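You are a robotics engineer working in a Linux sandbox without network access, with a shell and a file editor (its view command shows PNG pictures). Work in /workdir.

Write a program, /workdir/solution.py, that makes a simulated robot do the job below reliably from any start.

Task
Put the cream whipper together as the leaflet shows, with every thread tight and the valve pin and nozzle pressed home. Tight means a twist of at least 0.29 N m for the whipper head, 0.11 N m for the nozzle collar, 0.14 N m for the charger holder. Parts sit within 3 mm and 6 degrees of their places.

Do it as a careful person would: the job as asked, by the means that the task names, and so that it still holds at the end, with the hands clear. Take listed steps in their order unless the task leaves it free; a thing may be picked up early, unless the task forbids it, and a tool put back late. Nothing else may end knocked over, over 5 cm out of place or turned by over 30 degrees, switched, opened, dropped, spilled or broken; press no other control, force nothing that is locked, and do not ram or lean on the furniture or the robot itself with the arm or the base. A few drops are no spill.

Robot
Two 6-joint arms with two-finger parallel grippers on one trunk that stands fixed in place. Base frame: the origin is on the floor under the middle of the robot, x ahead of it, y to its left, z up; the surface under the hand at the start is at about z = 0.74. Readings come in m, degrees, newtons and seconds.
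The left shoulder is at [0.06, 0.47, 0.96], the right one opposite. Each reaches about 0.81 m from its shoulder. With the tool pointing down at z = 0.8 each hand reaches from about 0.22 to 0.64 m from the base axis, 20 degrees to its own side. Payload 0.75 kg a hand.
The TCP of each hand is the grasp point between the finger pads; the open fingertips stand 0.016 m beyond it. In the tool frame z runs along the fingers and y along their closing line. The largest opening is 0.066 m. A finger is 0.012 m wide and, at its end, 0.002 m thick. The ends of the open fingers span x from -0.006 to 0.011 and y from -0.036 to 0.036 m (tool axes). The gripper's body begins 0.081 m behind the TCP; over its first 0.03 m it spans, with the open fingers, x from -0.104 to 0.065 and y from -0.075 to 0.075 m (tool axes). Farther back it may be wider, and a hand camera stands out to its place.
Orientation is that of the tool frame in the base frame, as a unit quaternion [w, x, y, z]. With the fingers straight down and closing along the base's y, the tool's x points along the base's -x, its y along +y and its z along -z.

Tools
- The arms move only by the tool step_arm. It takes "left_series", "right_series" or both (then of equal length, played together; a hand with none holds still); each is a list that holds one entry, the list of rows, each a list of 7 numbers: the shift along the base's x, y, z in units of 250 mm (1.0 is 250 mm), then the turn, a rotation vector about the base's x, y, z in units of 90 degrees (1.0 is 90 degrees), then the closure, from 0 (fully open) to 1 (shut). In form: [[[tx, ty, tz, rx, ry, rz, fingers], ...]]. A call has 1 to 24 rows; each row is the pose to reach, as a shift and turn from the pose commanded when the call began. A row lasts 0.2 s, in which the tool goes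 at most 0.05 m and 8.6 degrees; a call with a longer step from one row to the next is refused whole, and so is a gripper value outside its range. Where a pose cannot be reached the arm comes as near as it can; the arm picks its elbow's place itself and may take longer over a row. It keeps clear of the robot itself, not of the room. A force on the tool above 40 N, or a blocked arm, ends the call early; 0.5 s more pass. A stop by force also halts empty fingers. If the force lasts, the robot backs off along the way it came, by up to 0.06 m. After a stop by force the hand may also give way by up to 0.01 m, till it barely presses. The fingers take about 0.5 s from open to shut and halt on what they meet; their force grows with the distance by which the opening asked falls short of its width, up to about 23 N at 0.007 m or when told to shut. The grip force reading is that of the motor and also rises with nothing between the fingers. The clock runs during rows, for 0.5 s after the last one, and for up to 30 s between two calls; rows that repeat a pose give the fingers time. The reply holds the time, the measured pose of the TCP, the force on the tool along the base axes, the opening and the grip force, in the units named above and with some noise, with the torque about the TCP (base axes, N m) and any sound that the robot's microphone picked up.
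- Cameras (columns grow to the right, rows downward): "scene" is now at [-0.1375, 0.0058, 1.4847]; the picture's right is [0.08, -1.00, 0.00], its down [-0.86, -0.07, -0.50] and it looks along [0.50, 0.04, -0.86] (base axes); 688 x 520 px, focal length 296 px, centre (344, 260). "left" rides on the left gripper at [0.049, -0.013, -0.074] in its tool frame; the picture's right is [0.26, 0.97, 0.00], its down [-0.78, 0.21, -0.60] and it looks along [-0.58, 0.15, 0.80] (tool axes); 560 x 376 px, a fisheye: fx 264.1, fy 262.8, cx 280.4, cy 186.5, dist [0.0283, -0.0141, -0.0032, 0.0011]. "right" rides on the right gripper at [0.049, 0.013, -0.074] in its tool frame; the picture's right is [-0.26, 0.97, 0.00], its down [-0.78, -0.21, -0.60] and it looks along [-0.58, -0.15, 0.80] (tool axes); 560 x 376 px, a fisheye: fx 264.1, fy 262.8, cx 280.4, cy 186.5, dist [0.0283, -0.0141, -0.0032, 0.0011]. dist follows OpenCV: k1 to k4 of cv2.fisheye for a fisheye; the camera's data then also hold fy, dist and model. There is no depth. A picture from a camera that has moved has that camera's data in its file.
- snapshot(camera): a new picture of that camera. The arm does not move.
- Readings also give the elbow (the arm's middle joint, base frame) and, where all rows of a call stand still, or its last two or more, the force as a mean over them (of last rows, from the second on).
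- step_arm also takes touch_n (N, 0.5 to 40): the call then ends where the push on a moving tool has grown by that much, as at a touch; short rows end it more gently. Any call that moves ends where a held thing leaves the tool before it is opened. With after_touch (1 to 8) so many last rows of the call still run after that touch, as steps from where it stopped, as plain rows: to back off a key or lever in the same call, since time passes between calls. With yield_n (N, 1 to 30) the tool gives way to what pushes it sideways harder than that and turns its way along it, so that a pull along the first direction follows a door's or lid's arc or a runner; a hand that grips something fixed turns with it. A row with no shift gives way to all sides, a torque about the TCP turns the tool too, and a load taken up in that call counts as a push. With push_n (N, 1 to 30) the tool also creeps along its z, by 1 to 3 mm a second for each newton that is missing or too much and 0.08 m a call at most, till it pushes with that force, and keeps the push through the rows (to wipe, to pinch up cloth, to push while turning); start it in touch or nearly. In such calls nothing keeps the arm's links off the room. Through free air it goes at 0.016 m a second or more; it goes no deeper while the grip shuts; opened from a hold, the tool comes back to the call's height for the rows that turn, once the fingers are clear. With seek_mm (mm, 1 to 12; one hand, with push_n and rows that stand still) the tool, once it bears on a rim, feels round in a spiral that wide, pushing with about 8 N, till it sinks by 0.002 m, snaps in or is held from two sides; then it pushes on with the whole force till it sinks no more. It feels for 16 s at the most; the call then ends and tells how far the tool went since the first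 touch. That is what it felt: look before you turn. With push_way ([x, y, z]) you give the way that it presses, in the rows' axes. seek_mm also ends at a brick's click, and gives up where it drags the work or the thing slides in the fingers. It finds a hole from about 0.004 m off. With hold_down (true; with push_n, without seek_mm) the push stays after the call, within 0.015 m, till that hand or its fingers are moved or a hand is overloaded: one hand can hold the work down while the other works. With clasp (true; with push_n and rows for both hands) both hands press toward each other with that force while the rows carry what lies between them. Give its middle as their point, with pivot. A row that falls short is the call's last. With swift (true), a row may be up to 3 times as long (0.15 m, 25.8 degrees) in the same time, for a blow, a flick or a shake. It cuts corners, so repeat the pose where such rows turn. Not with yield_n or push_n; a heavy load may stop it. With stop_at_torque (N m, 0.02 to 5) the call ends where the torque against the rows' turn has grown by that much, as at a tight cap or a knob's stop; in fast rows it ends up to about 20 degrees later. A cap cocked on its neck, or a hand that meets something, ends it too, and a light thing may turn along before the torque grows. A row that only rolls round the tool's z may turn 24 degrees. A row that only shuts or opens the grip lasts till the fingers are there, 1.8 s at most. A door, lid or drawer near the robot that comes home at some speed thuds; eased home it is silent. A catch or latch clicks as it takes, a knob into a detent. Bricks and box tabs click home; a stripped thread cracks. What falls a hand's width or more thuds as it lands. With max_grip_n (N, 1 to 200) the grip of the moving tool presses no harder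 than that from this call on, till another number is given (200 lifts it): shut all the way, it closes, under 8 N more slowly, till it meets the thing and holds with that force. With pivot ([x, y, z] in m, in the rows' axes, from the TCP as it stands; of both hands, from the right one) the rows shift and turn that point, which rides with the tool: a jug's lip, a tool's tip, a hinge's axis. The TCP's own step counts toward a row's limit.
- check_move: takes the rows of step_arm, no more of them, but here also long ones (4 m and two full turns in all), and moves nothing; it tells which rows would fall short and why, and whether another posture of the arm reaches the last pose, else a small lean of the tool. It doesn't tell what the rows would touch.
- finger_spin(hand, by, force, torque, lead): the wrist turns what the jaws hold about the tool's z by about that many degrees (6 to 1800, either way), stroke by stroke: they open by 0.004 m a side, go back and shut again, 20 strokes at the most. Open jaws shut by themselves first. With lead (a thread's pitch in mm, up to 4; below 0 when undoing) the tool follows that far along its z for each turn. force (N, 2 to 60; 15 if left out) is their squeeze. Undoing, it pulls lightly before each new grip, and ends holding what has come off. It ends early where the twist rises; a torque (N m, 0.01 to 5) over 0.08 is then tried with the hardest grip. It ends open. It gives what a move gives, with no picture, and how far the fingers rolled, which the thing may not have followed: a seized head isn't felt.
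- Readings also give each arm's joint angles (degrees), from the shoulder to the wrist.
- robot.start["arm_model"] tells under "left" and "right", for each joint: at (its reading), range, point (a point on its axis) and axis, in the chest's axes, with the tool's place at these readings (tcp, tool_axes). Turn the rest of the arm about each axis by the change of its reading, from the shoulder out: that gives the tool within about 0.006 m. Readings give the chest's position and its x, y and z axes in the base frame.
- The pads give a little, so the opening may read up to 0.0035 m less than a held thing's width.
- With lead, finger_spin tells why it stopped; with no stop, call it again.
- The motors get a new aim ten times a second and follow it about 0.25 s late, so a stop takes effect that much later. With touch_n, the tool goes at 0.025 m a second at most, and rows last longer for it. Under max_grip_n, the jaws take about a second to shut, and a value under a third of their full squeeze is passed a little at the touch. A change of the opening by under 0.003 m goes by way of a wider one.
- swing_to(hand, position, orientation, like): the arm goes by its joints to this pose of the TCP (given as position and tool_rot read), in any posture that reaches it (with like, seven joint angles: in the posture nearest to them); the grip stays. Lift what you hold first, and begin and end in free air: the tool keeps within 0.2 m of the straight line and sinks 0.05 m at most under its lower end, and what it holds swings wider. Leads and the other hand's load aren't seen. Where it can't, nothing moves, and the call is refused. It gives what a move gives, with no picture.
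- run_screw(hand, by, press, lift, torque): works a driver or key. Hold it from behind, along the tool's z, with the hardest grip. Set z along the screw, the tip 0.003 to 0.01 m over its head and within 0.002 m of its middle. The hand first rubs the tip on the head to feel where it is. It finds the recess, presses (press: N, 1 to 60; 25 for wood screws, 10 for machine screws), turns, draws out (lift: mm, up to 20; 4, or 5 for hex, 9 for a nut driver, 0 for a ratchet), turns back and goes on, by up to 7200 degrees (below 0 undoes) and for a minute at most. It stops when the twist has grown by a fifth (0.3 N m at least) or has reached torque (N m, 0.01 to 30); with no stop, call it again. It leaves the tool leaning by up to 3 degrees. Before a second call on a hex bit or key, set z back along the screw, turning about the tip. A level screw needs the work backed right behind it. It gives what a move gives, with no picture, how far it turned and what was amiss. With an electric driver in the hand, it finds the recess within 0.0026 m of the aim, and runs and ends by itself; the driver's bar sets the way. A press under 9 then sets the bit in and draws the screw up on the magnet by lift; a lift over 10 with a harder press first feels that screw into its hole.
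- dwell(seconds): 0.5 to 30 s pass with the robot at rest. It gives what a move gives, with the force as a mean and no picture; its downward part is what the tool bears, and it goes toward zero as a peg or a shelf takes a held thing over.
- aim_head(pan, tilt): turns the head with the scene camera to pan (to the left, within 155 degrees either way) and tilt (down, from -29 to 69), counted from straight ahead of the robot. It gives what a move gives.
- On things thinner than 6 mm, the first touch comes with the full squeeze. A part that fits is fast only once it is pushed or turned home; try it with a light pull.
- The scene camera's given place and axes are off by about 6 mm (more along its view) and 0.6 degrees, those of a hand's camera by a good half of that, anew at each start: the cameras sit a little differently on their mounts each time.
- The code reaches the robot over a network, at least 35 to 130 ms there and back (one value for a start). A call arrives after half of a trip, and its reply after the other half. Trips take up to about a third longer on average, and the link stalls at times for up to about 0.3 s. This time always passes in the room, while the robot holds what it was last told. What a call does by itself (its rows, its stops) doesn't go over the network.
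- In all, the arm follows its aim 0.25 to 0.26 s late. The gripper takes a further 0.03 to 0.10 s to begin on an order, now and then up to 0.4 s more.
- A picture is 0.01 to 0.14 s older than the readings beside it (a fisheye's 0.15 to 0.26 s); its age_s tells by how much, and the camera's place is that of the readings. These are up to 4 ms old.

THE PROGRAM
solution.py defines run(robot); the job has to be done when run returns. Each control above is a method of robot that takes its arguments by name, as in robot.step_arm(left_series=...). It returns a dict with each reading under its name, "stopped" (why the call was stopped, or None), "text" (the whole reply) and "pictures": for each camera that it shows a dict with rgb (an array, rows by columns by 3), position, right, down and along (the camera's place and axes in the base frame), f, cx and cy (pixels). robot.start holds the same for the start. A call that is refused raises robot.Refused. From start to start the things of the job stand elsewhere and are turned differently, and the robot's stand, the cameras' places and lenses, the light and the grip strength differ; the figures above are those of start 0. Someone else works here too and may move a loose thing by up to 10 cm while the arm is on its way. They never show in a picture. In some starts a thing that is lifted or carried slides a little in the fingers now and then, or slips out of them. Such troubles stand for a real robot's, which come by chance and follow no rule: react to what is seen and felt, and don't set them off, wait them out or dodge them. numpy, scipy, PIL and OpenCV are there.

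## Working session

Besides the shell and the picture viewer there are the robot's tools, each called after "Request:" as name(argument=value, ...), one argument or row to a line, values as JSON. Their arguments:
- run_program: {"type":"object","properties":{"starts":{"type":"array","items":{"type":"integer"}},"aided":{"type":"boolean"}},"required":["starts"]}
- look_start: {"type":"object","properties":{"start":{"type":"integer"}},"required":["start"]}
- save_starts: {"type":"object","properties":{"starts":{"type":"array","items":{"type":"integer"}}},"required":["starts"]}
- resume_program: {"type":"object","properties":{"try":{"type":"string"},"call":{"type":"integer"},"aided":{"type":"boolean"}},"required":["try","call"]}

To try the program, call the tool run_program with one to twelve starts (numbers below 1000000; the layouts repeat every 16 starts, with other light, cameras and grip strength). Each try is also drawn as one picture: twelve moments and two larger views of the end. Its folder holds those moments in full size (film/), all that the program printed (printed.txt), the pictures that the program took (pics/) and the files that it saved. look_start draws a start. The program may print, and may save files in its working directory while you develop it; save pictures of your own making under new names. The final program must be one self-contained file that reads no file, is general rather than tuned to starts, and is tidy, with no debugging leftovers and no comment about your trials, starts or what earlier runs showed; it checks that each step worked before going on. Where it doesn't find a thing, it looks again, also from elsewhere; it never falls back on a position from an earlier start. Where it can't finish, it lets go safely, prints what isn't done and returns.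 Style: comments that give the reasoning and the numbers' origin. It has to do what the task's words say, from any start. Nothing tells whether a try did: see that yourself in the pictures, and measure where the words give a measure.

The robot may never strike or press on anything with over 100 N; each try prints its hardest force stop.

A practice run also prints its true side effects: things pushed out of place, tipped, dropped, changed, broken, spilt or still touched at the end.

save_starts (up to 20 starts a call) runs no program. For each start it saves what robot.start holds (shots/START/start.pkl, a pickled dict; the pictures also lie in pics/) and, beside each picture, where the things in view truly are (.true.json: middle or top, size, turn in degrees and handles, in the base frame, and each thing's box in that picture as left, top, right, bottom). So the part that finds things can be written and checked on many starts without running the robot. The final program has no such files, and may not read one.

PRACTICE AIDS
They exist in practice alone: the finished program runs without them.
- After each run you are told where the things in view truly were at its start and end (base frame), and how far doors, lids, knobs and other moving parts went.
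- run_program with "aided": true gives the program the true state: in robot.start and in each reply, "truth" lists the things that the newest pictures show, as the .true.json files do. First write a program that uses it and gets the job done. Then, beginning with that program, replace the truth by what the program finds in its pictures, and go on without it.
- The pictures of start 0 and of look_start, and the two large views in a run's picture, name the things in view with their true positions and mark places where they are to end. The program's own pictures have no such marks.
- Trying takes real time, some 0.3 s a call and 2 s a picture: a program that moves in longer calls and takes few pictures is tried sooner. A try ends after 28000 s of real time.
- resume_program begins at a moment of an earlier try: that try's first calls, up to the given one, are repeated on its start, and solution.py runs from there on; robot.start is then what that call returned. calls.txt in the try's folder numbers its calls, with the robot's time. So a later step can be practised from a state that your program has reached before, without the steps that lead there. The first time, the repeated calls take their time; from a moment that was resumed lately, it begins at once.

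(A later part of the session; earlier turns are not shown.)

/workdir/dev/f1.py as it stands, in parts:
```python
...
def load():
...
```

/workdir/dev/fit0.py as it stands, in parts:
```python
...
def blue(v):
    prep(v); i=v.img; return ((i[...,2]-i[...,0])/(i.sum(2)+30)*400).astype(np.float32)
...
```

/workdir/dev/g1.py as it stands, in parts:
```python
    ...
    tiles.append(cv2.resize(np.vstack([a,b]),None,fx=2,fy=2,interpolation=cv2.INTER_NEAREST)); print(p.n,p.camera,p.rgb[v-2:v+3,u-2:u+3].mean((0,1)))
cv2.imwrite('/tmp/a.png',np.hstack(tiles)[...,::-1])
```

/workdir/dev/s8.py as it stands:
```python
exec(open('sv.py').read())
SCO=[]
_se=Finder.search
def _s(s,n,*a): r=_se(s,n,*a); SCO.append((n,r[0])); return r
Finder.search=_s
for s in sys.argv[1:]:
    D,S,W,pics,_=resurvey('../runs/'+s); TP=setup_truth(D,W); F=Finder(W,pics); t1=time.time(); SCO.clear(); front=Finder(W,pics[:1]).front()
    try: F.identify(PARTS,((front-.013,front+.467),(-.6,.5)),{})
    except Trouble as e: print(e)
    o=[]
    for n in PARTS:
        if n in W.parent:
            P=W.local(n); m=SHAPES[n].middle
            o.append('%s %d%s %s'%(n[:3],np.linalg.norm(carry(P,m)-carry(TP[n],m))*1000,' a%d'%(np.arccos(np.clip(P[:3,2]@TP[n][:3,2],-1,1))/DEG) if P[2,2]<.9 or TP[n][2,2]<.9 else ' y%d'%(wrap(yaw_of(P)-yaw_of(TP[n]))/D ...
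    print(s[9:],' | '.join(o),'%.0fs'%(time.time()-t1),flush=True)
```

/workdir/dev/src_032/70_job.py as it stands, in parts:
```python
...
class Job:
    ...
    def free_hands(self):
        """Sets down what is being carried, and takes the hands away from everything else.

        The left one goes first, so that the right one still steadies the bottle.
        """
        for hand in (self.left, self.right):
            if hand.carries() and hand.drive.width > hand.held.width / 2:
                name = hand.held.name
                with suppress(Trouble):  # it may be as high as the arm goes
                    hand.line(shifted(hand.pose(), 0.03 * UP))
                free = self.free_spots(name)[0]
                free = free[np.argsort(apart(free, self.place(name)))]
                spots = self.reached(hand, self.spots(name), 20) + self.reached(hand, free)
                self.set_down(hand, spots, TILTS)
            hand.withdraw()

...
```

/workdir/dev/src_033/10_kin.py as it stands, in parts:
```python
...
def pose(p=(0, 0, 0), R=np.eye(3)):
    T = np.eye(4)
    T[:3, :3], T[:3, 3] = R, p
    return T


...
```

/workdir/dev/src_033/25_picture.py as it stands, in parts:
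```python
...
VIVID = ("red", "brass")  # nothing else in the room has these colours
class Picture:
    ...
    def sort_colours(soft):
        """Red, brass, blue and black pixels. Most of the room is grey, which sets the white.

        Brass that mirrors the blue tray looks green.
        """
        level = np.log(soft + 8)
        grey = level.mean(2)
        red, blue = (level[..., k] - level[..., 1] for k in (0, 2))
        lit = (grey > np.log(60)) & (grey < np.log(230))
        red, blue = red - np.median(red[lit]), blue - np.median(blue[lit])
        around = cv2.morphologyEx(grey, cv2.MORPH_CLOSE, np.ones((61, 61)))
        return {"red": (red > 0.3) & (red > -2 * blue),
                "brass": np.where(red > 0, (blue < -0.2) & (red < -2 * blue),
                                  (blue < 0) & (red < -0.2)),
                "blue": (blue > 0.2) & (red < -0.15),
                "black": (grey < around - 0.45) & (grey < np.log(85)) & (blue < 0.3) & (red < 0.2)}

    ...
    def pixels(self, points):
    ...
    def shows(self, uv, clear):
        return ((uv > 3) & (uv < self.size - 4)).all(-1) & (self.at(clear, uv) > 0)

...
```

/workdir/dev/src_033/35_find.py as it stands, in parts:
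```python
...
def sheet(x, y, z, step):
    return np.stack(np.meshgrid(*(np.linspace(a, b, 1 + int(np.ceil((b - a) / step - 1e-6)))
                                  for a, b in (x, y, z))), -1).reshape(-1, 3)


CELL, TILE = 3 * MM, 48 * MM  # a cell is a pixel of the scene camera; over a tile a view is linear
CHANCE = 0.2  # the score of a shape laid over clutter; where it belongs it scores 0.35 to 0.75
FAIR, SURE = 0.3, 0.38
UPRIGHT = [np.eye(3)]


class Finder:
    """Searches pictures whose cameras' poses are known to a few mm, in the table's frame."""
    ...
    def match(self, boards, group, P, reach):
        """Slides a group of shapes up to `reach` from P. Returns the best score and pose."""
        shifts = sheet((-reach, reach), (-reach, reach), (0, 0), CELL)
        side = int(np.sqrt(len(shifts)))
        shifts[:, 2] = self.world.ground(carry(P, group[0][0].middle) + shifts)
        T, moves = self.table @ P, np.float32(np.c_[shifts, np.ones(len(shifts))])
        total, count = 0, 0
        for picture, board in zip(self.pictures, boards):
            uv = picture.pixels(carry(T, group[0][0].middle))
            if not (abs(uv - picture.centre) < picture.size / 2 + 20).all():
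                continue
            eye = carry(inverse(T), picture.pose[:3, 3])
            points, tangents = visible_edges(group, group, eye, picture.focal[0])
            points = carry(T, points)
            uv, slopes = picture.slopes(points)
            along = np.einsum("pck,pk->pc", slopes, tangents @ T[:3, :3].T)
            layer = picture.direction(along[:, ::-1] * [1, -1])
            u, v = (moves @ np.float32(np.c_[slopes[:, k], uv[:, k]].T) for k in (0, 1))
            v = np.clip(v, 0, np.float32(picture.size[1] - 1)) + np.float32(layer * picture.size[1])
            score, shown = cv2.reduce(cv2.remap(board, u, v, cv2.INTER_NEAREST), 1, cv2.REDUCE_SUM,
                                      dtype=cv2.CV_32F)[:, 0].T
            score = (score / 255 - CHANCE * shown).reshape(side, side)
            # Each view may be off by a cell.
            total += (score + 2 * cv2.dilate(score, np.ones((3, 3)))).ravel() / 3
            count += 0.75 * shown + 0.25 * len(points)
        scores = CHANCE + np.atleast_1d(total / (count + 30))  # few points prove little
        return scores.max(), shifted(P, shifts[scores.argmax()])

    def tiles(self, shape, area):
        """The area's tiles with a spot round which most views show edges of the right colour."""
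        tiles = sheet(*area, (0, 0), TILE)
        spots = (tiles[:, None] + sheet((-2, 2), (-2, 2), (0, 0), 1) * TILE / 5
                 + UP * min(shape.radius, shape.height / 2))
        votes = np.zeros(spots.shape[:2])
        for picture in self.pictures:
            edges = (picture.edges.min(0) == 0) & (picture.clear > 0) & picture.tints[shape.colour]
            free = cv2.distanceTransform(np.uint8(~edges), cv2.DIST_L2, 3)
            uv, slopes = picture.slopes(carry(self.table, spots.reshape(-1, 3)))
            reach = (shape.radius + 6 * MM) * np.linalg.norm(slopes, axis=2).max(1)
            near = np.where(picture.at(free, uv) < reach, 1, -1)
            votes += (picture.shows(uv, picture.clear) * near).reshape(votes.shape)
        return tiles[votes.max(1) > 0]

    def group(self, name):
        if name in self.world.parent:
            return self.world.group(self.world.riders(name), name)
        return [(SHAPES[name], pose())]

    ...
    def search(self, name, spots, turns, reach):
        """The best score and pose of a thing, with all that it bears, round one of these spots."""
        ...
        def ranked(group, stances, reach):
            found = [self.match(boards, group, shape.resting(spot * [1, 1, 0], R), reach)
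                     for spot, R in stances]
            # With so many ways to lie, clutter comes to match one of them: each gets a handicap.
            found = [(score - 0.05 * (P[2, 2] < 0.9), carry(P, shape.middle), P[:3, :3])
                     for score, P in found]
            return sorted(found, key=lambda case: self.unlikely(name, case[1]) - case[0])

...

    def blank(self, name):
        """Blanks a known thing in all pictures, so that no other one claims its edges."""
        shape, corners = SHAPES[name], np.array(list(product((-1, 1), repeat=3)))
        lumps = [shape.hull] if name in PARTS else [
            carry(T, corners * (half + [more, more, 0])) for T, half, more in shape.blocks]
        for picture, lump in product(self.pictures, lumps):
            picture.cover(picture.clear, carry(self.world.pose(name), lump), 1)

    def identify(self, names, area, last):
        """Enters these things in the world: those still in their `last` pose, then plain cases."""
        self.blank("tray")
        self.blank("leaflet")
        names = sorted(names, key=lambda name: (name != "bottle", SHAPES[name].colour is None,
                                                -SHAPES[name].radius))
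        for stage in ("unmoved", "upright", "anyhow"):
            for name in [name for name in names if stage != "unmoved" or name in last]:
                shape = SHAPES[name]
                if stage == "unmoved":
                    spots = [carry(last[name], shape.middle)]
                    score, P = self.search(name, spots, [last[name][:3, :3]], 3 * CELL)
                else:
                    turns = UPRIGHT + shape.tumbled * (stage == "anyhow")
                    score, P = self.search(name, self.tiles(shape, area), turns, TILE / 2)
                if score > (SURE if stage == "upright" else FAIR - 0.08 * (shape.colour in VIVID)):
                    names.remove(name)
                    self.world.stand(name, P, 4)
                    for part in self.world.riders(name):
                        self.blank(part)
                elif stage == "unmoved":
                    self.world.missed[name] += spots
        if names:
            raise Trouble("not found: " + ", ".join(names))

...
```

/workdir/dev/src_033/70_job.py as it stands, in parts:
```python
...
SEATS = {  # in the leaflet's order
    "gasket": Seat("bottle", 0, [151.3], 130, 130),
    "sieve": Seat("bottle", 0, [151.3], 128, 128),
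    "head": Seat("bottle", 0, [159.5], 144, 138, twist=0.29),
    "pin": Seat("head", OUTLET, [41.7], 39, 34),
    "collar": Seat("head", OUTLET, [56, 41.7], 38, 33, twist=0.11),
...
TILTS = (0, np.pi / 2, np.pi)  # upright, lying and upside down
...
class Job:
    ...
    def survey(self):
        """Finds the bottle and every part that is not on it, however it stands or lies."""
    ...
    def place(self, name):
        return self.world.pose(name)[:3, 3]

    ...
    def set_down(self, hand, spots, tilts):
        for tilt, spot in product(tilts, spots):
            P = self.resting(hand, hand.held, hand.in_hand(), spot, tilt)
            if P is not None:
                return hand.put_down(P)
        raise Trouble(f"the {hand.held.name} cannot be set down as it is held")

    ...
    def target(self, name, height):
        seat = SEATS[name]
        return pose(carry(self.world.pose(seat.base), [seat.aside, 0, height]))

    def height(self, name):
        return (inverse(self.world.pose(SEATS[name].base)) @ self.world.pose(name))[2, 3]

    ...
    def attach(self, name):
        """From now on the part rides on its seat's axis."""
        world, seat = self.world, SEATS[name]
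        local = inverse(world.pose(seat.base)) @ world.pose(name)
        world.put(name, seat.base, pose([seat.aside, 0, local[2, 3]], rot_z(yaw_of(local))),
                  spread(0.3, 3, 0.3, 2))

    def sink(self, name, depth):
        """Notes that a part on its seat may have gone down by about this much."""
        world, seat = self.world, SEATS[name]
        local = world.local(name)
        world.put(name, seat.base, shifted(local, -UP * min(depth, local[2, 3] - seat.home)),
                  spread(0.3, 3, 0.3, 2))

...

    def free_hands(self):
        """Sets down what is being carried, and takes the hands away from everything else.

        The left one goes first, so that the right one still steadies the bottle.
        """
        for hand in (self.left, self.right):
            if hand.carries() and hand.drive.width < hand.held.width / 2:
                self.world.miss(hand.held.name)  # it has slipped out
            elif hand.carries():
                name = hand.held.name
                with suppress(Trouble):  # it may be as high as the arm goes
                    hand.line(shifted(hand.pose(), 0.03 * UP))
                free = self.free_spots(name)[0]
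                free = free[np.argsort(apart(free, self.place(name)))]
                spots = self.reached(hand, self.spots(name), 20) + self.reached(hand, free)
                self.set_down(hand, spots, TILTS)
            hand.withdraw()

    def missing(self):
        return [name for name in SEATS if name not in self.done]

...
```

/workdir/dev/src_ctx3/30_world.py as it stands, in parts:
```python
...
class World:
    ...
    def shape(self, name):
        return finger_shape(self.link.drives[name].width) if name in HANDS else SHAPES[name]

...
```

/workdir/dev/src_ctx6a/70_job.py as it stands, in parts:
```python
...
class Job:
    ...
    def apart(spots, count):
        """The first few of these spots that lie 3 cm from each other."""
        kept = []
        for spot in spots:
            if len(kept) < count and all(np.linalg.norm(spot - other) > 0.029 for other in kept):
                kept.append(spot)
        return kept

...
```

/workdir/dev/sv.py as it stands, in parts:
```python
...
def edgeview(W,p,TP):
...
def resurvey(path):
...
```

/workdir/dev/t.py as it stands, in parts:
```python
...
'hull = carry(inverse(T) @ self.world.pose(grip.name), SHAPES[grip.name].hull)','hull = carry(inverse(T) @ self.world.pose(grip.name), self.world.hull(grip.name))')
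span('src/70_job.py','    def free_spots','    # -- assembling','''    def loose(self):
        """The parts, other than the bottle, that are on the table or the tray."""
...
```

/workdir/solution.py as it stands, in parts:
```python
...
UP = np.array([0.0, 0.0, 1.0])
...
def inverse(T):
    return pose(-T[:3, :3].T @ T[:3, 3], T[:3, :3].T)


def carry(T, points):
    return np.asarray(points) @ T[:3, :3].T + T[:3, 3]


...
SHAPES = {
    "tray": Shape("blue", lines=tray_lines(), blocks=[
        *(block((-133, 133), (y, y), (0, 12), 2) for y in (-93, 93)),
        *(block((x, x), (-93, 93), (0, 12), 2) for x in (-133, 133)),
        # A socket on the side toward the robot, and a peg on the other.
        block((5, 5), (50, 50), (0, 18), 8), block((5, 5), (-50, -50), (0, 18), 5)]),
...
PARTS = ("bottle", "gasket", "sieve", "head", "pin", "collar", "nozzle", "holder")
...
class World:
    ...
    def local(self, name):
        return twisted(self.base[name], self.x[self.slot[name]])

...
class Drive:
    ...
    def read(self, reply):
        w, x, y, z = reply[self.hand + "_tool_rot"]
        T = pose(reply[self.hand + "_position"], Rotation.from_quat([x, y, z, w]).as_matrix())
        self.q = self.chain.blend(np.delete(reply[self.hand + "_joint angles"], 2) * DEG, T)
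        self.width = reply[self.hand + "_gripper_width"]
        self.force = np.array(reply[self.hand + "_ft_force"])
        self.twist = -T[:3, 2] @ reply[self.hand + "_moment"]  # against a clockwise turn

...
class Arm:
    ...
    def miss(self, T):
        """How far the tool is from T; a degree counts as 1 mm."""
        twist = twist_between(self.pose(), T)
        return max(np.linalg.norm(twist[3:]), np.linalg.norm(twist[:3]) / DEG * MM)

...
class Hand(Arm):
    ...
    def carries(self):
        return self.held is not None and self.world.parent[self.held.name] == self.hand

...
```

```bash
cd /workdir/dev; cat src/60_hands.py
```

```text
# ---------------------------------------------------------------------------------------------
# What one hand does: take a part, set it down, lower it into a seat, hold the bottle.
# ---------------------------------------------------------------------------------------------

TIP = 16.5 * MM  # the fingertips stand this far beyond the TCP


class Grip:
    """A way to hold a part: the pads lie on it from `low` to `high`, `width` apart (mm)."""

    def __init__(self, name, low, high, width):
        self.name = name
        self.low, self.high, self.width = low * MM, high * MM, width * MM
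        self.middle = UP * (self.low + self.high) / 2
        self.opening = min(OPEN, self.width + 14 * MM)

    def tool(self, yaw, lean):
        """The tool's pose in the part's frame: the pads are always square to the part's axis."""
        R = rot_z(yaw) @ DOWN @ rot_y(lean)
        # Fingers that come from the side reach 7 mm past the axis, or it would squeeze out.
        past = (self.high - self.low) / 2 * abs(np.cos(lean)) + 7 * MM * abs(np.sin(lean))
        return pose(self.middle - R[:, 2] * (TIP - past), R)


GRIPS = {grip.name: grip for grip in (
    Grip("bottle", 140, 151, 47.5), Grip("gasket", 0.5, 7.4, 59.4), Grip("sieve", 24, 31, 46.6),
    Grip("head", 14, 29, 60), Grip("pin", 12, 21, 12), Grip("collar", 14, 27, 24),
    Grip("nozzle", 3, 12.6, 18.4), Grip("holder", 65, 78, 24.8))}
# The left hand holds the bottle from the side. At this height its body passes over the small
# parts and under the turning right hand.
WAIST = Grip("bottle", 106, 118, 66)
BELLY = Grip("bottle", 76, 88, 66)  # lying, it would swivel in a grip far from its middle
CAPPED = Grip("bottle", 152, 167, 60)  # once the head is screwed on, the bottle is carried by that
CONE = Grip("nozzle", 17, 25, 17.2)  # this keeps leaning fingertips above the tray's rim


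class Hand(Arm):
    def __init__(self, world, hand):
        super().__init__(world, hand)
        self.held = None  # the grip in which a part is held
        self.failed = []  # the (name, attitude) of each grip that did not get its part

    def carries(self):
        return self.held is not None and self.world.parent[self.held.name] == self.hand

    def doubt(self, name, times):
        """Allows for a part having slid in the fingers, or its stack having been nudged."""
        world = self.world
        if world.parent[name] == self.hand:
            pads = carry(world.local(name), self.held.middle)
            play = np.array([0.2 * DEG, DEG, 0.5 * DEG, MM, 0.1 * MM, MM])
            world.loosen(name, times * play, pads)
        else:
            world.loosen(world.lowest(name), times * spread(0, 2, 1.5, 0))

    def look(self, *needed, skip=()):
        """Takes a picture and matches all known things to it; those named must be found."""
        world, picture = self.world, self.snapshot()
        for name in needed:
            self.doubt(name, 1)
        eye = picture.pose[:3, 3]
        names = sorted(set(world.things()) - {"leaflet", *skip}, key=lambda name: (
            np.linalg.norm(world.pose(name)[:3, 3] - eye) / (SHAPES[name].radius + 0.02)))
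        shares = {name: world.fit(picture, name) for name in names}
        for name in needed:
            seen = max(shares[part] for part in world.riders(name)) >= FITS
            if not (seen or self.regain(picture, name)):
                raise Trouble(f"the {name} is not where it was")
        return picture

    def regain(self, picture, name):
        """Searches more widely. A held part that has met something swivels between the pads."""
        world = self.world
        if world.parent[name] != self.hand:
            self.doubt(name, 4)
            return world.fit(picture, name) >= FITS

        def enter(local):
            world.put(name, self.hand, local, spread())
            self.doubt(name, 4)

        local = world.local(name)
        pads = pose(carry(local, self.held.middle))
        # Something fits by chance among many poses, so a swivel has to fit clearly better.
        options = [(0.15 * (a != 0) + abs(a) / 400,
                    pads @ pose(R=rot_y(a * DEG)) @ inverse(pads) @ local)
                   for a in sorted(range(-60, 61, 10), key=abs)]
        return world.choose(picture, name, options, enter)

    def examine(self, name):
        """Finds from close by how a part stands and is turned. True if it is as was thought.

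        From afar a lying part looks much the same end for end, and the head's round edges fit
        whichever way its lever points. Shares differ by some 0.06 by chance, so a part only
        counts as newly fallen, or as upside down, if that fits better by twice as much. On a
        fallen head the lever is often hidden, so its way is only changed for a better fit.
        """
        world, shape = self.world, SHAPES[name]
        before, local, parent = world.pose(name), world.local(name), world.parent[name]
        fallen, inverted = int(local[2, 2] < 0.5), int(local[2, 2] < -0.5)
        options = [(0.12 * inverted, local)]
        if shape.bulges and not inverted:  # upside down, the stance sets the lever's way
            options += [(0.03 * fallen, local @ pose(R=rot_z(yaw))) for yaw in ROUND if yaw]
        world.miss(name)
        if parent == "table":
            if fallen and not inverted:
                options.append((0.03, local @ pose(2 * shape.middle, rot_y(np.pi))))
            options += [((0.12 + 0.07 * inverted) * (R[2, 2] < 0.5),
                         shape.resting(carry(local, shape.middle), R))
                        for R in UPRIGHT * fallen + shape.tumbled]
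            enter = partial(world.stand, name, doubt=6)
        else:
            enter = partial(world.put, name, parent, doubt=spread(0.3, 8, 0.3, 2))
        if len(options) == 1:
            self.look(name)
        else:
            self.doubt(name, 3)  # under the head's twist, the bottle rolls up to 10 mm in its hold
            picture = self.look(skip=world.riders(world.lowest(name)))
            if not world.choose(picture, name, options, enter):
                raise Trouble(f"the {name} is not where it was")
        world.missed[name].clear()
        return np.linalg.norm(twist_between(before, world.pose(name))[:3]) < 12 * DEG

    def best(self, options, grip):
        """Of these (cost, tool pose, way back, tag), the cheapest that is in reach and has room."""
        gaps, found = None, []
        for cost, T, back, tag in sorted(options, key=first):
            if found and cost > min(found)[0]:
                break
            joints = [self.joints(shifted(T, shift), 8 * DEG)
                      for shift in (0, back / 2, back, -0.04 * T[:3, 2])]
            if all(q is not None for q in joints):
                if not gaps:
                    room = Room(self.world, self.hand, gripped=grip.name)
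                    gaps = [self.clearance(room, width) for width in (grip.width, grip.opening)]
                least = min(gaps[0](joints[0]), *map(gaps[1], joints))
                if least > 1.5 * MM:
                    cost += 30 * max(0, 0.015 - least) + 0.05 * abs(joints[0] - self.drive.q).sum()
                    found.append((cost, len(found), tag))
        return min(found)[2] if found else None

    # -- taking ---------------------------------------------------------------------------------

    def grip_pose(self, grip, yaw, lean, P=None):
        """Where the tool must be for this grip, and the way back from it that frees the view."""
        P = self.world.pose(grip.name) if P is None else P
        T = P @ grip.tool(yaw, lean)
        hull = carry(P, self.world.hull(grip.name))[:, 2]
        tips = carry(T, self.hand_points(grip.width)[:2 * len(FINGER)])[:, 2].min()
        T = shifted(T, UP * max(0, hull.min() + 0.5 * MM - tips))
        return T, T[:3, 2] * (hull.max() + 0.02 - tips) / min(T[2, 2], -0.5)

    def plan(self, grip, leans, cost=lambda T: 0, P=None):
        """The best (yaw, lean) for taking a part from where it is, or from P; or None."""
        options, P = [], self.world.pose(grip.name) if P is None else P
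        outward = unit((P[:3, 3] - self.chain.shoulder) * [1, 1, 0])
        # Only round a wide part can one finger be much lower than the other and clear the table.
        slant = (35 if grip.width > 0.04 else 10) * DEG
        for way in product(ROUND, leans):
            R = P[:3, :3] @ grip.tool(*way)[:3, :3]
            # Fingers from the head's top must keep 45 degrees from its lever. Any others keep
            # 30, so that a head which is set down on its side can be taken from its top next.
            nearest = (40 if abs(way[1]) < 50 * DEG else 25) * DEG
            if SHAPES[grip.name].bulges and abs(np.sin(way[0])) < np.sin(nearest):
                continue
            if R[2, 2] < -np.cos(55 * DEG) and abs(R[2, 1]) < np.sin(slant):
                T, back = self.grip_pose(grip, *way, P)
                # The arm strays most toward and from its shoulder, so a wide part is best
                # gripped across that line.
                narrow = (grip.width > 0.055) * abs(R[:, 1] @ outward)
                tried = sum(name == grip.name and np.linalg.norm(rot_log(R @ Q.T)) < 25 * DEG
                            for name, Q in self.failed)
                price = 2 * lean_of(T) + abs(R[2, 1]) + 0.5 * narrow + 0.6 * tried + cost(T)
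                options.append((price, T, back, way))
        return self.best(options, grip)

    def take(self, grip, way):
        """Comes from above, looks twice on the way and shuts the fingers on the part.

        Returns False instead if the part turns out to lie so that this grip does not suit it.
        """
        name, drive = grip.name, self.drive
        self.travel(self.joints(shifted(*self.grip_pose(grip, *way)), 0))
        if not self.examine(name):
            return False
        drive.grip(grip.opening)
        self.failed.append((name, self.pose()[:3, :3]))
        for _ in range(3):
            for height in (12 * MM, 4 * MM):
                T = self.grip_pose(grip, *way)[0]
                depth = grip.high - grip.low if abs(way[1]) < 20 * DEG else grip.width
                self.settle(shifted(T, -T[:3, 2] * (depth + height)), height / 5 + 0.4 * MM)
                if height > 10 * MM:
                    self.look(name)
            self.line(T, 0.005, free=False)
            # Coming up short means that a finger has landed on something: never push on.
            if (T[:3, 3] - self.pose()[:3, 3]) @ T[:3, 2] < 4 * MM:
                break
        else:
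            raise Trouble(f"the fingers do not get round the {name}")
        self.shut(grip, T)
        self.failed.pop()
        return True

    def shut(self, grip, T):
        """Grips at T. The fingers centre themselves along their closing line, and deep is safe."""
        for _ in range(4):
            miss = carry(inverse(self.pose()), T[:3, 3]) / MM
            if np.linalg.norm((miss + [0, 0, 0.6]) / [1.2, 2, 1.8]) < 1:
                break
            self.line(T, free=False)
        self.drive.grip(0)
        self.held = grip
        self.feel()

    def rewind(self, roll):
        """Opens round an upright part, rolls the wrist to this reading and grips anew."""
        grip, drive = self.held, self.drive

        def around():
            P, R = self.world.pose(grip.name), self.pose()[:3, :3]
            return pose(carry(P, grip.tool(0, 0)[:3, 3]), turn_onto(R[:, 2], -P[:3, 2]) @ R)

        drive.bear(0)
        drive.grip(grip.width + 10 * MM)
        self.line(shifted(around(), 5 * MM * UP))
        self.check(drive.roll(roll - drive.q[5], 20 * DEG))
        self.look(grip.name)
        self.line(around())
        self.shut(grip, around())

    def feel(self):
        # The pads give by up to 3.5 mm.
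        if not -4.5 * MM < self.drive.width - self.held.width < 1.5 * MM:
            grip, self.held = self.held, None
            raise Trouble(f"the {grip.name} is not in the grip")

    def lift(self):
        """Once the pads have shut on a part, it lies midway between them and square to them."""
        world, grip = self.world, self.held
        local = inverse(self.pose()) @ world.pose(grip.name)
        pads = carry(local, grip.middle) * [1, 0, 1]
        R = turn_onto(local[:3, 2], unit(local[:3, 2] * [1, 0, 1])) @ local[:3, :3]
        world.put(grip.name, self.hand, pose(pads - R @ grip.middle, R), spread())
        world.loosen(grip.name, np.array([0.7 * DEG, DEG, 2 * DEG, 0, 0.4 * MM, 0]), pads)
        self.line(shifted(self.pose(), 0.025 * UP))
        self.feel()
        self.look(grip.name)

    # -- placing --------------------------------------------------------------------------------

    def placing(self, grip, tool, poses, rise, cost=lambda P, T: 0):
        """Of these poses for a part held with `tool`, the one that suits the arm best, or None."""
        options = [(cost(P, P @ tool), P @ tool, rise * UP, P) for P in poses]
        return self.best(options, grip)

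    def in_hand(self):
        """The tool's pose in the held part's frame."""
        return inverse(self.world.local(self.held.name))

    def swivel(self, before):
        """How far the held part's axis has tipped in the fingers since `in_hand` gave `before`."""
        return np.arccos(min(1, before[2, :3] @ self.in_hand()[2, :3]))

    def centred(self):
        """Whether the held part would turn about its own axis as the wrist rolls."""
        local = self.world.local(self.held.name)
        return np.hypot(*local[:2, 3]) < 3.5 * MM and local[2, 2] < -np.cos(3.5 * DEG)

    def bring(self, P, rise, **options):
        self.travel(self.joints(shifted(P @ self.in_hand(), rise * UP), 0), **options)
        self.feel()

    def tool_for(self, P):
        """The tool's pose that brings the held part's axis to P's, turned as little as can be."""
        now = self.world.pose(self.held.name)
        return pose(P[:3, 3], turn_onto(now[:3, 2], P[:3, 2]) @ now[:3, :3]) @ self.in_hand()

    def dip(self, P, above, below):
        """Takes the held part's foot down through P, which is a rim, within about 0.3 mm.

        Every joint that moves adds some 0.6 mm of chance. So the base and the wrist first take
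        out the sideways error one by one, and then the shoulder alone makes the way down.
        """
        drive, T = self.drive, self.tool_for(P)
        through = self.straight(T)[-1]
        lever = np.linalg.norm((T[:3, 3] - self.chain.shoulder)[:2])
        start = shifted(T, self.chain.jacobian(through)[3:, 1] * -above / lever)
        self.settle(start, 1.2 * MM)
        foot = self.world.local(self.held.name)[:3, 3]
        for _ in range(8):
            J, here = self.chain.jacobian(drive.q), self.pose()
            J = (J[3:] - skew(here[:3, :3] @ foot) @ J[:3])[:, [0, 1, 4]]
            turns = np.linalg.solve(J, P[:3, 3] - carry(here, foot)) * [1, 0, 1]
            turns *= abs(turns) * np.linalg.norm(J, axis=0) > 0.3 * MM
            if not turns.any():
                break
            self.check(drive.follow([drive.q, drive.q + [turns[0], 0, 0, 0, turns[2], 0]]))
        depth = carry(self.pose(), foot)[2] - P[2, 3] + below
        self.check(drive.follow([drive.q, drive.q + np.eye(6)[1] * depth / lever], 0.003, False))

    def lower(self, P):
        """Lowers the held part toward P till it is there or rests; returns the height left."""
        stalls = 0
        for _ in range(20):
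            height = self.world.pose(self.held.name)[2, 3] - P[2, 3]
            if height < 0.3 * MM or stalls == 2:
                break
            step = min(height + 1.5 * MM, 5 * MM)  # blocked, 5 mm press with about 9 N
            self.line(self.tool_for(shifted(P, UP * (height - step))), 0.003, free=False)
            sunk = height + P[2, 3] - self.world.pose(self.held.name)[2, 3]
            stalls = stalls + 1 if sunk < 0.25 * step else 0
        return height

    def put_down(self, P):
        """Sets the held part down in this pose on the table or the tray."""
        world, name = self.world, self.held.name
        self.bring(P, 0.025, margin=0.018, low=True)
        with suppress(Trouble):  # what is felt between the pads can be set down by feel as well
            self.look(name)
        self.settle(self.tool_for(shifted(P, 6 * MM * UP)), 1.5 * MM)
        self.lower(P)
        world.hand_over(name, "table")
        world.stand(name, world.local(name), 1.5)
        self.let_go()
        self.examine(name)

    def let_go(self):
        """Takes the load off, opens a little and draws back till the part is in view."""
        grip, self.held = self.held, None
        self.drive.bear(0)
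        self.drive.grip(min(OPEN, grip.width + 10 * MM))
        T = self.pose()
        hull = carry(inverse(T) @ self.world.pose(grip.name), self.world.hull(grip.name))
        self.line(shifted(T, -T[:3, 2] * (TIP - hull[:, 2].min() + 0.018)), 0.008)
        self.drive.grip(OPEN)

    # -- holding the bottle -----------------------------------------------------------------------

    @staticmethod
    def beside(foot, heading, back):
        """The level tool pose, camera below, with the bottle's axis `back` beyond the TCP."""
        R = rot_z(heading) @ rot_y(-90 * DEG) @ DOWN
        return pose(foot + WAIST.middle - back * R[:, 2], R)

    def way_in(self, foot, gone=()):
        """The best heading for holding a bottle that stands at `foot`, or None."""
        room = Room(self.world, self.hand, [*self.world.riders("bottle"), *gone])
        gap = self.clearance(room, OPEN)
        straight = np.arctan2(*(foot - self.chain.shoulder)[1::-1])
        options = []
        for turn in np.arange(-40, 41, 10) * DEG:
            joints = [self.joints(self.beside(foot, straight + turn, back), 4 * DEG, bend=-1)
                      for back in (0.005, 0.04, 0.08)]
            if all(q is not None for q in joints):
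                least = min(gap(q) for q in joints)
                if least > 3 * MM:
                    options.append((abs(turn) + 60 * max(0, 0.015 - least), straight + turn))
        return min(options)[1] if options else None

    def hold(self):
        """Grips the bottle, which the other hand keeps still: it fills the open fingers."""
        world = self.world
        heading = self.way_in(world.pose("bottle")[:3, 3])
        if heading is None:
            raise Trouble(f"the {self.hand} hand has no way to the bottle")

        def beside(back):
            return self.beside(world.pose("bottle")[:3, 3], heading, back)

        self.park(level=True)
        self.travel(self.joints(beside(0.08), 0), 0.02)
        for _ in range(3):
            for back in (0.05, 0.03):
                self.look("bottle")
                self.settle(beside(back))
            self.line(beside(0.005), 0.003, free=False)
            if self.miss(beside(0.005)) < 5 * MM:
                self.drive.grip(0)
                self.held = WAIST
                return self.feel()
            self.line(beside(0.06), 0.005)
        raise Trouble("the fingers do not get round the bottle")

    def withdraw(self):
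        """Opens the fingers, whatever they hold, draws straight back and parks."""
        self.held = None
        self.drive.grip(min(OPEN, self.drive.width + 10 * MM))
        for back in (0.075, 0.04, 0.02):
            T = self.pose()
            T = shifted(T, -back * T[:3, 2])
            if T[2, 3] < 1.1 and self.joints(T) is not None:
                with suppress(Trouble):  # the way to the parking place may be free all the same
                    self.line(T, 0.005)
                break
        self.drive.grip(OPEN)
        self.park()
```

```bash
cd /workdir/dev; export OMP_NUM_THREADS=1 OPENBLAS_NUM_THREADS=1; cat > /tmp/ed1.py <<'E'
def sub(f,a,b):
    s=open(f).read(); assert s.count(a)==1,(f,a,s.count(a)); open(f,'w').write(s.replace(a,b))
f='src/25_picture.py'
sub(f,'''        Brass that mirrors the blue tray looks green.
''','''        Brass that mirrors the blue tray looks green, and black a very dark blue. In a bright
        picture black comes out as a grey of up to half the white.
''')
sub(f,'''        around = cv2.morphologyEx(grey, cv2.MORPH_CLOSE, np.ones((61, 61)))
''','''        darker = cv2.morphologyEx(grey, cv2.MORPH_CLOSE, np.ones((61, 61))) - grey
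        dark = grey < max(np.log(85), np.quantile(grey, 0.8) - 0.6)
''')
sub(f,'''"black": (grey < around - 0.45) & (grey < np.log(85)) & (blue < 0.3) & (red < 0.2)}''',
 '''"black": dark & (darker > np.where(blue < 0.3, 0.45, 0.75)) & (red < 0.2)}''')
f='src/35_find.py'
sub(f,'''FAIR, SURE = 0.3, 0.38
''','''FAIR, SURE = 0.3, 0.38
TUMBLED = 0.05  # a handicap: with so many ways to lie, clutter comes to match one of them
''')
sub(f,'''            # With so many ways to lie, clutter comes to match one of them: each gets a handicap.
            found = [(score - 0.05 * (P[2, 2] < 0.9), carry''','''            found = [(score - TUMBLED * (P[2, 2] < 0.9), carry''')
sub(f,'''  # few points prove little
''','''  # few points prove little
        if group[0][0].radius:
            scores[self.in_leaflet(group[0][0], carry(P, group[0][0].middle) + shifts)] = 0
''')
sub(f,'''    def tiles(self, shape, area):
''','''    def in_leaflet(self, shape, spots):
        """At which spots a part, however it is turned, would reach into the leaflet's stand."""
        stand, half, _ = SHAPES["leaflet"].blocks[0]
        spots = carry(inverse(self.world.local("leaflet") @ stand), spots)
        return (abs(spots) < half + 0.8 * min(shape.radius, shape.height / 2))[:, :2].all(1)

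    def tiles(self, shape, area):
''')
sub(f,'''        for stage in ("unmoved", "upright", "anyhow"):
''','''        for stage, least in (("unmoved", FAIR), ("upright", SURE), ("anyhow", FAIR - TUMBLED)):
''')
sub(f,'''                if score > (SURE if stage == "upright" else FAIR - 0.08 * (shape.colour in VIVID)):
''','''                if score > (CHANCE + 0.02 if shape.colour in VIVID and least < SURE else least):
''')
f='src/70_job.py'
sub(f,'''    def free_hands(self):
''','''    def lose(self, name):
        """A part has slipped out. Over its seat, it is first looked for in that."""
        self.world.miss(name)
        if name in self.missing()[:1] and apart(
                self.place(name), self.target(name, 0)[:3, 3]) < 0.04:
            self.attach(name)
            self.sink(name, self.height(name) - SEATS[name].rest)

    def free_hands(self):
''')
sub(f,'''            if hand.carries() and hand.drive.width < hand.held.width / 2:
                self.world.miss(hand.held.name)  # it has slipped out
            elif hand.carries():
''','''            if hand.carries() and hand.drive.width > hand.held.width / 2:
''')
sub(f,'''                self.set_down(hand, spots, TILTS)
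''','''                self.set_down(hand, spots, TILTS)
            for name in PARTS:
                if self.world.parent.get(name) == hand.hand:
                    self.lose(name)
''')
E
python3 /tmp/ed1.py && ./build.sh && cp ../solution.py /tmp/new.py && cp final_032.py ../solution.py
cat > g2.py <<'E'
exec(open('dbg.py').read())
D=load('../runs/035_start115'); S=D['extra']['surveys']; print([s['n'] for s in S])
_load=load; load=lambda p:D
for k in (-3,):
    D,S1,W,pics=survey('',k); F=Finder(W,pics); F.blank('tray'); F.blank('leaflet'); sh=SHAPES['head']; t=time.time()
    for area in (((.45,.5),(-.37,-.32)),((.54,.54),(-.3,-.05))):
        sc,P=F.search('head',sheet(*area,(0,0),TILE),UPRIGHT+sh.tumbled,TILE/2); print(k,round(sc,3),carry(P,sh.middle).round(3),P[:3,2].round(2),time.time()-t,flush=True)
E
(timeout 150 python3 g2.py > /tmp/g2.txt 2>&1 &) ; ls ../runs | grep -v "^032\|^035" | tail -30 | tr '\n' ' '; timeout 120 python3 s8.py 035_start124 035_start122 035_start125 035_start119; cat /tmp/g2.txt
```

```text
029_start69 029_start71 029_start72 029_start73 029_start74 029_start75 030_start76 030_start77 030_start79 030_start80 030_start81 030_start82 030_start84 030_start85 030_start86 030_start88 030_start89 030_start91 031_start100 031_start101 031_start102 031_start103 031_start92 031_start93 031_start94 031_start95 031_start96 031_start97 031_start98 031_start99 124 bot 5 0.32/0.32 | gas 2 0.48 | sie 0 0.49 | hea 2 y0 0.39 | pin 4 0.24/0.31 | col 0 0.40 | noz 4 0.25/0.29 | hol 2 0.37/0.39 93s
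122 bot 3 0.43 | gas 1 0.69 | sie 0 0.66 | hea 1 y1 0.51 | pin 0 0.48 | col 0 0.53 | noz 0 0.51 | hol 0 0.47 9s
[34, 190, 242, 322, 397, 444, 491, 541, 583, 625, 667]
-3 0.323 [ 0.47 -0.34  0.03] [-0.5   0.87  0.  ] 8.747449398040771
-3 0.361 [ 0.56 -0.12  0.03] [-0.79 -0.   -0.62] 17.335957765579224
```

```bash
cd /workdir/dev; export OMP_NUM_THREADS=1 OPENBLAS_NUM_THREADS=1; cat > g2.py <<'E'
exec(open('dbg.py').read())
D,S1,W,pics=survey('../runs/035_start115',-3); F=Finder(W,pics); F.blank('tray'); F.blank('leaflet'); sh=SHAPES['head']; print(W.local('leaflet')[:3,3])
rows=[]
for area in (((.47,.47),(-.34,-.34)),((.56,.56),(-.12,-.12))):
    sc,P=F.search('head',sheet(*area,(0,0),TILE),UPRIGHT+sh.tumbled,TILE/2); print(round(sc,3),carry(P,sh.middle)*1000); t=[]
    for p in pics:
        uv=p.pixels(carry(W.pose('table')@P,sh.middle))
        if not p.shows(uv,p.clear*0+1): continue
        im=edgeview(W,p,{'head':P}); u,v=(uv*1.5).astype(int); t.append(np.pad(im,((80,80),(80,80),(0,0)))[v:v+160,u:u+160])
    t=(t+[t[0]*0]*9)[:9]; rows.append(np.hstack(t))
cv2.imwrite('/tmp/a.png',np.vstack(rows)[...,::-1])
E
cat > g3.py <<'E'
exec(open('sv.py').read())
D,S,W,pics,sh=resurvey('../runs/035_start124'); print(np.round(sh,2))
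t=[cv2.resize(np.where(p.colours['blue'][...,None],p.rgb//2+np.uint8([0,100,0]),p.rgb),(280,188)) for p in pics]
cv2.imwrite('/tmp/b.png',np.vstack([np.hstack(t[k:k+5]) for k in (0,5,10)])[...,::-1])
E
python3 g3.py & python3 g2.py; wait
```

```text
[0.98 0.9  0.98 0.92 0.84 0.96 0.95 0.71 0.67 0.69 0.78 0.95 0.   0.   0.  ]
[ 0.68 -0.22 -0.01]
0.31 [ 482.   -358.     29.59]
0.351 [ 563.   -108.     28.09]
```

View /tmp/a.png

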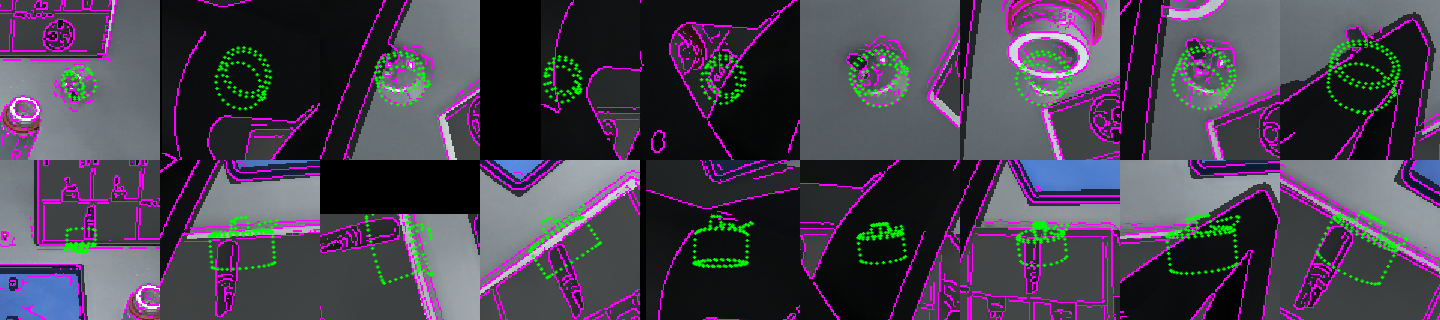

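View /tmp/b.png

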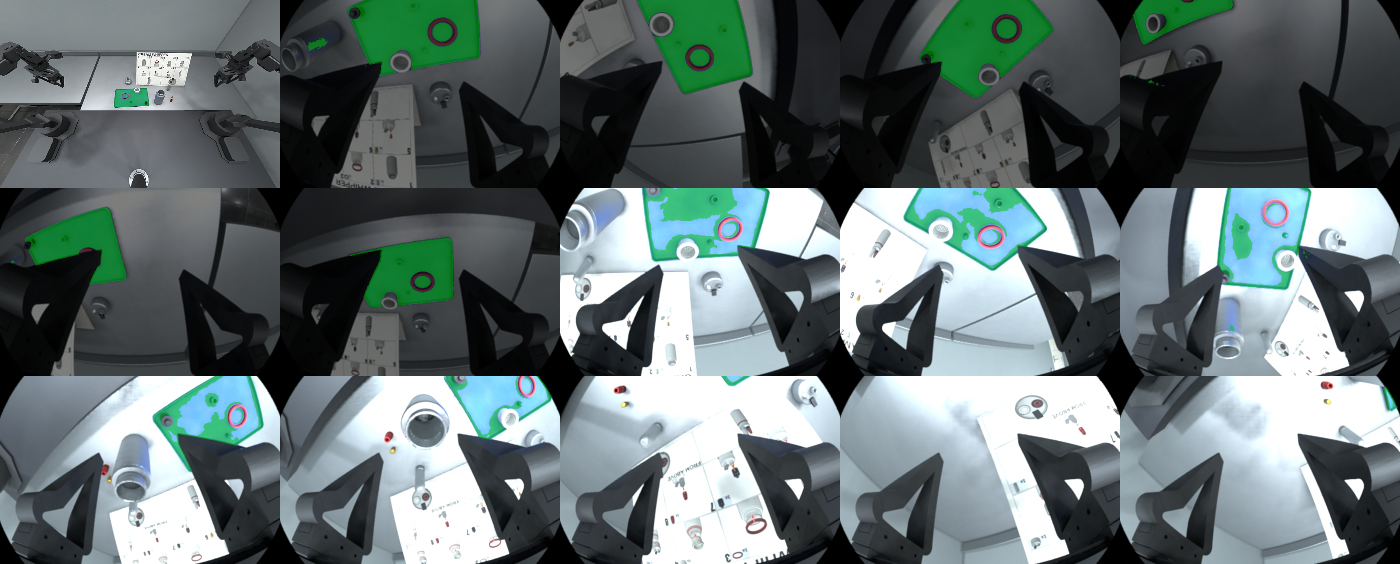

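```bash
cd /workdir/dev; export OMP_NUM_THREADS=1 OPENBLAS_NUM_THREADS=1; cat > /tmp/ed2.py <<'E'
def sub(f,a,b):
    s=open(f).read(); assert s.count(a)==1,(f,a,s.count(a)); open(f,'w').write(s.replace(a,b))
f='src/25_picture.py'
sub(f,'''        picture black comes out as a grey of up to half the white.
''','''        picture black comes out as a grey of up to half the white, and the tray's blue clips.
''')
sub(f,'''"blue": (blue > 0.2) & (red < -0.15),''','''"blue": ((blue > 0.2) | (soft[..., 2] > 235)) & (red < -0.15),''')
f='src/35_find.py'
sub(f,'''        if group[0][0].radius:
            scores[self.in_leaflet(group[0][0], carry(P, group[0][0].middle) + shifts)] = 0
''','')
s=open(f).read(); a=s.index('    def in_leaflet'); b=s.index('    def tiles'); open(f,'w').write(s[:a]+s[b:])
sub(f,'''    def blank(self, name):''','''    def blank(self, name, doubt=0):''')
sub(f,'''            carry(T, corners * (half + [more, more, 0])) for T, half, more in shape.blocks]''',
'''            carry(T, corners * (half + (more + doubt) * (1 - UP)))
            for T, half, more in shape.blocks]''')
sub(f,'''self.blank("leaflet")''','''self.blank("leaflet", 0.015)  # only the scene camera has placed it''')
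E
python3 /tmp/ed2.py && ./build.sh && cp ../solution.py /tmp/new.py && cp final_032.py ../solution.py
cat > g2.py <<'E'
exec(open('dbg.py').read())
D=load('../runs/035_start115'); load=lambda p:D
for k in (-3,-5):
    D,S1,W,pics=survey('',k); F=Finder(W,pics); F.blank('tray'); F.blank('leaflet',.015); sh=SHAPES['head']; t=time.time()
    for area in (((.45,.5),(-.37,-.32)),((.54,.54),(-.3,-.05))):
        sc,P=F.search('head',sheet(*area,(0,0),TILE),UPRIGHT+sh.tumbled,TILE/2); print(k,round(sc,3),carry(P,sh.middle)*1000,P[:3,2].round(2),time.time()-t,flush=True)
E
(python3 g2.py; timeout 150 python3 s8.py 035_start115 035_start116 035_start117 035_start118 031_start92 031_start93) > /tmp/g2.txt 2>&1 & timeout 170 python3 s8.py 035_start124 035_start120 035_start125 035_start119 035_start121 035_start123 035_start126 031_start94 031_start95 031_start96 031_start97 031_start98; wait; cat /tmp/g2.txt
```

```text
124 bot 2 0.49 | gas 1 0.62 | sie 0 0.49 | hea 0 y0 0.50 | pin 2 0.43 | col 1 0.46 | noz 3 0.47 | hol 2 0.46 9s
120 bot 2 0.43 | gas 1 0.64 | sie 0 0.55 | hea 1 y-1 0.43 | pin 3 0.44 | col 0 0.43 | noz 1 0.51 | hol 1 0.57 9s
125 bot 0 0.44 | gas 1 0.61 | sie 0 0.55 | hea 1 y-2 0.45 | pin 1 0.50 | col 0 0.47 | noz 1 0.56 | hol 0 0.64 9s
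119 bot 1 0.45 | gas 0 0.67 | sie 1 0.58 | hea 0 y2 0.47 | pin 2 0.48 | col 1 0.47 | noz 0 0.52 | hol 0 0.57 11s
121 bot 0 0.40 | gas 1 0.68 | sie 1 0.51 | hea 1 y1 0.51 | pin 1 0.46 | col 0 0.47 | noz 1 0.40 | hol 2 0.48 11s
123 bot 1 0.43 | gas 0 0.69 | sie 3 0.44 | hea 2 y-4 0.49 | pin 1 a179 0.27/0.31 | col 1 0.42 | noz 2 0.51 | hol 0 0.49 10s
126 bot 1 0.43 | gas 0 0.74 | sie 0 0.58 | hea 0 y-2 0.56 | pin 1 0.48 | col 1 0.49 | noz 1 0.52 | hol 2 0.60 10s
-3 0.318 [ 475.   -345.     29.89] [-0.5   0.87  0.  ] 10.626406192779541
-3 0.297 [555.   -70.67  28.71] [-0.82 -0.   -0.57] 20.22318696975708
-5 0.301 [ 474.   -344.     29.89] [-0.5   0.87  0.  ] 10.054071187973022
-5 0.282 [558.   -73.67  28.71] [-0.82 -0.   -0.57] 19.807634353637695
115 bot 0 0.44 | gas 1 0.61 | sie 1 0.62 | hea 2 y-1 0.41 | pin 0 0.46 | col 1 0.50 | noz 1 0.57 | hol 0 0.65 10s
116 bot 4 0.38/0.38 | gas 1 0.67 | sie 0 0.50 | hea 3 y-4 0.50 | pin 3 0.48 | col 1 0.44 | noz 1 0.55 | hol 4 0.51 60s
117 bot 2 0.41 | gas 1 0.58 | sie 2 0.47 | hea 1 y0 0.49 | pin 0 0.37/0.37 | col 1 0.48 | noz 0 0.46 | hol 1 0.58 10s
118 bot 2 0.41 | gas 1 0.63 | sie 1 0.50 | hea 0 y4 0.48 | pin 0 0.43 | col 0 0.48 | noz 1 0.54 | hol 1 0.63 7s
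Traceback (most recent call last):
  File "/workdir/dev/s8.py", line 7, in <module>
    D,S,W,pics,_=resurvey('../runs/'+s); TP=setup_truth(D,W); F=Finder(W,pics); t1=time.time(); SCO.clear(); front=Finder(W,pics[:1]).front()
                 ~~~~~~~~^^^^^^^^^^^^^^
  File "<string>", line 43, in resurvey
  File "<string>", line 33, in gen
KeyError: 'pictures'
Traceback (most recent call last):
  File "/workdir/dev/s8.py", line 7, in <module>
    D,S,W,pics,_=resurvey('../runs/'+s); TP=setup_truth(D,W); F=Finder(W,pics); t1=time.time(); SCO.clear(); front=Finder(W,pics[:1]).front()
                 ~~~~~~~~^^^^^^^^^^^^^^
  File "<string>", line 43, in resurvey
  File "<string>", line 33, in gen
KeyError: 'pictures'
```

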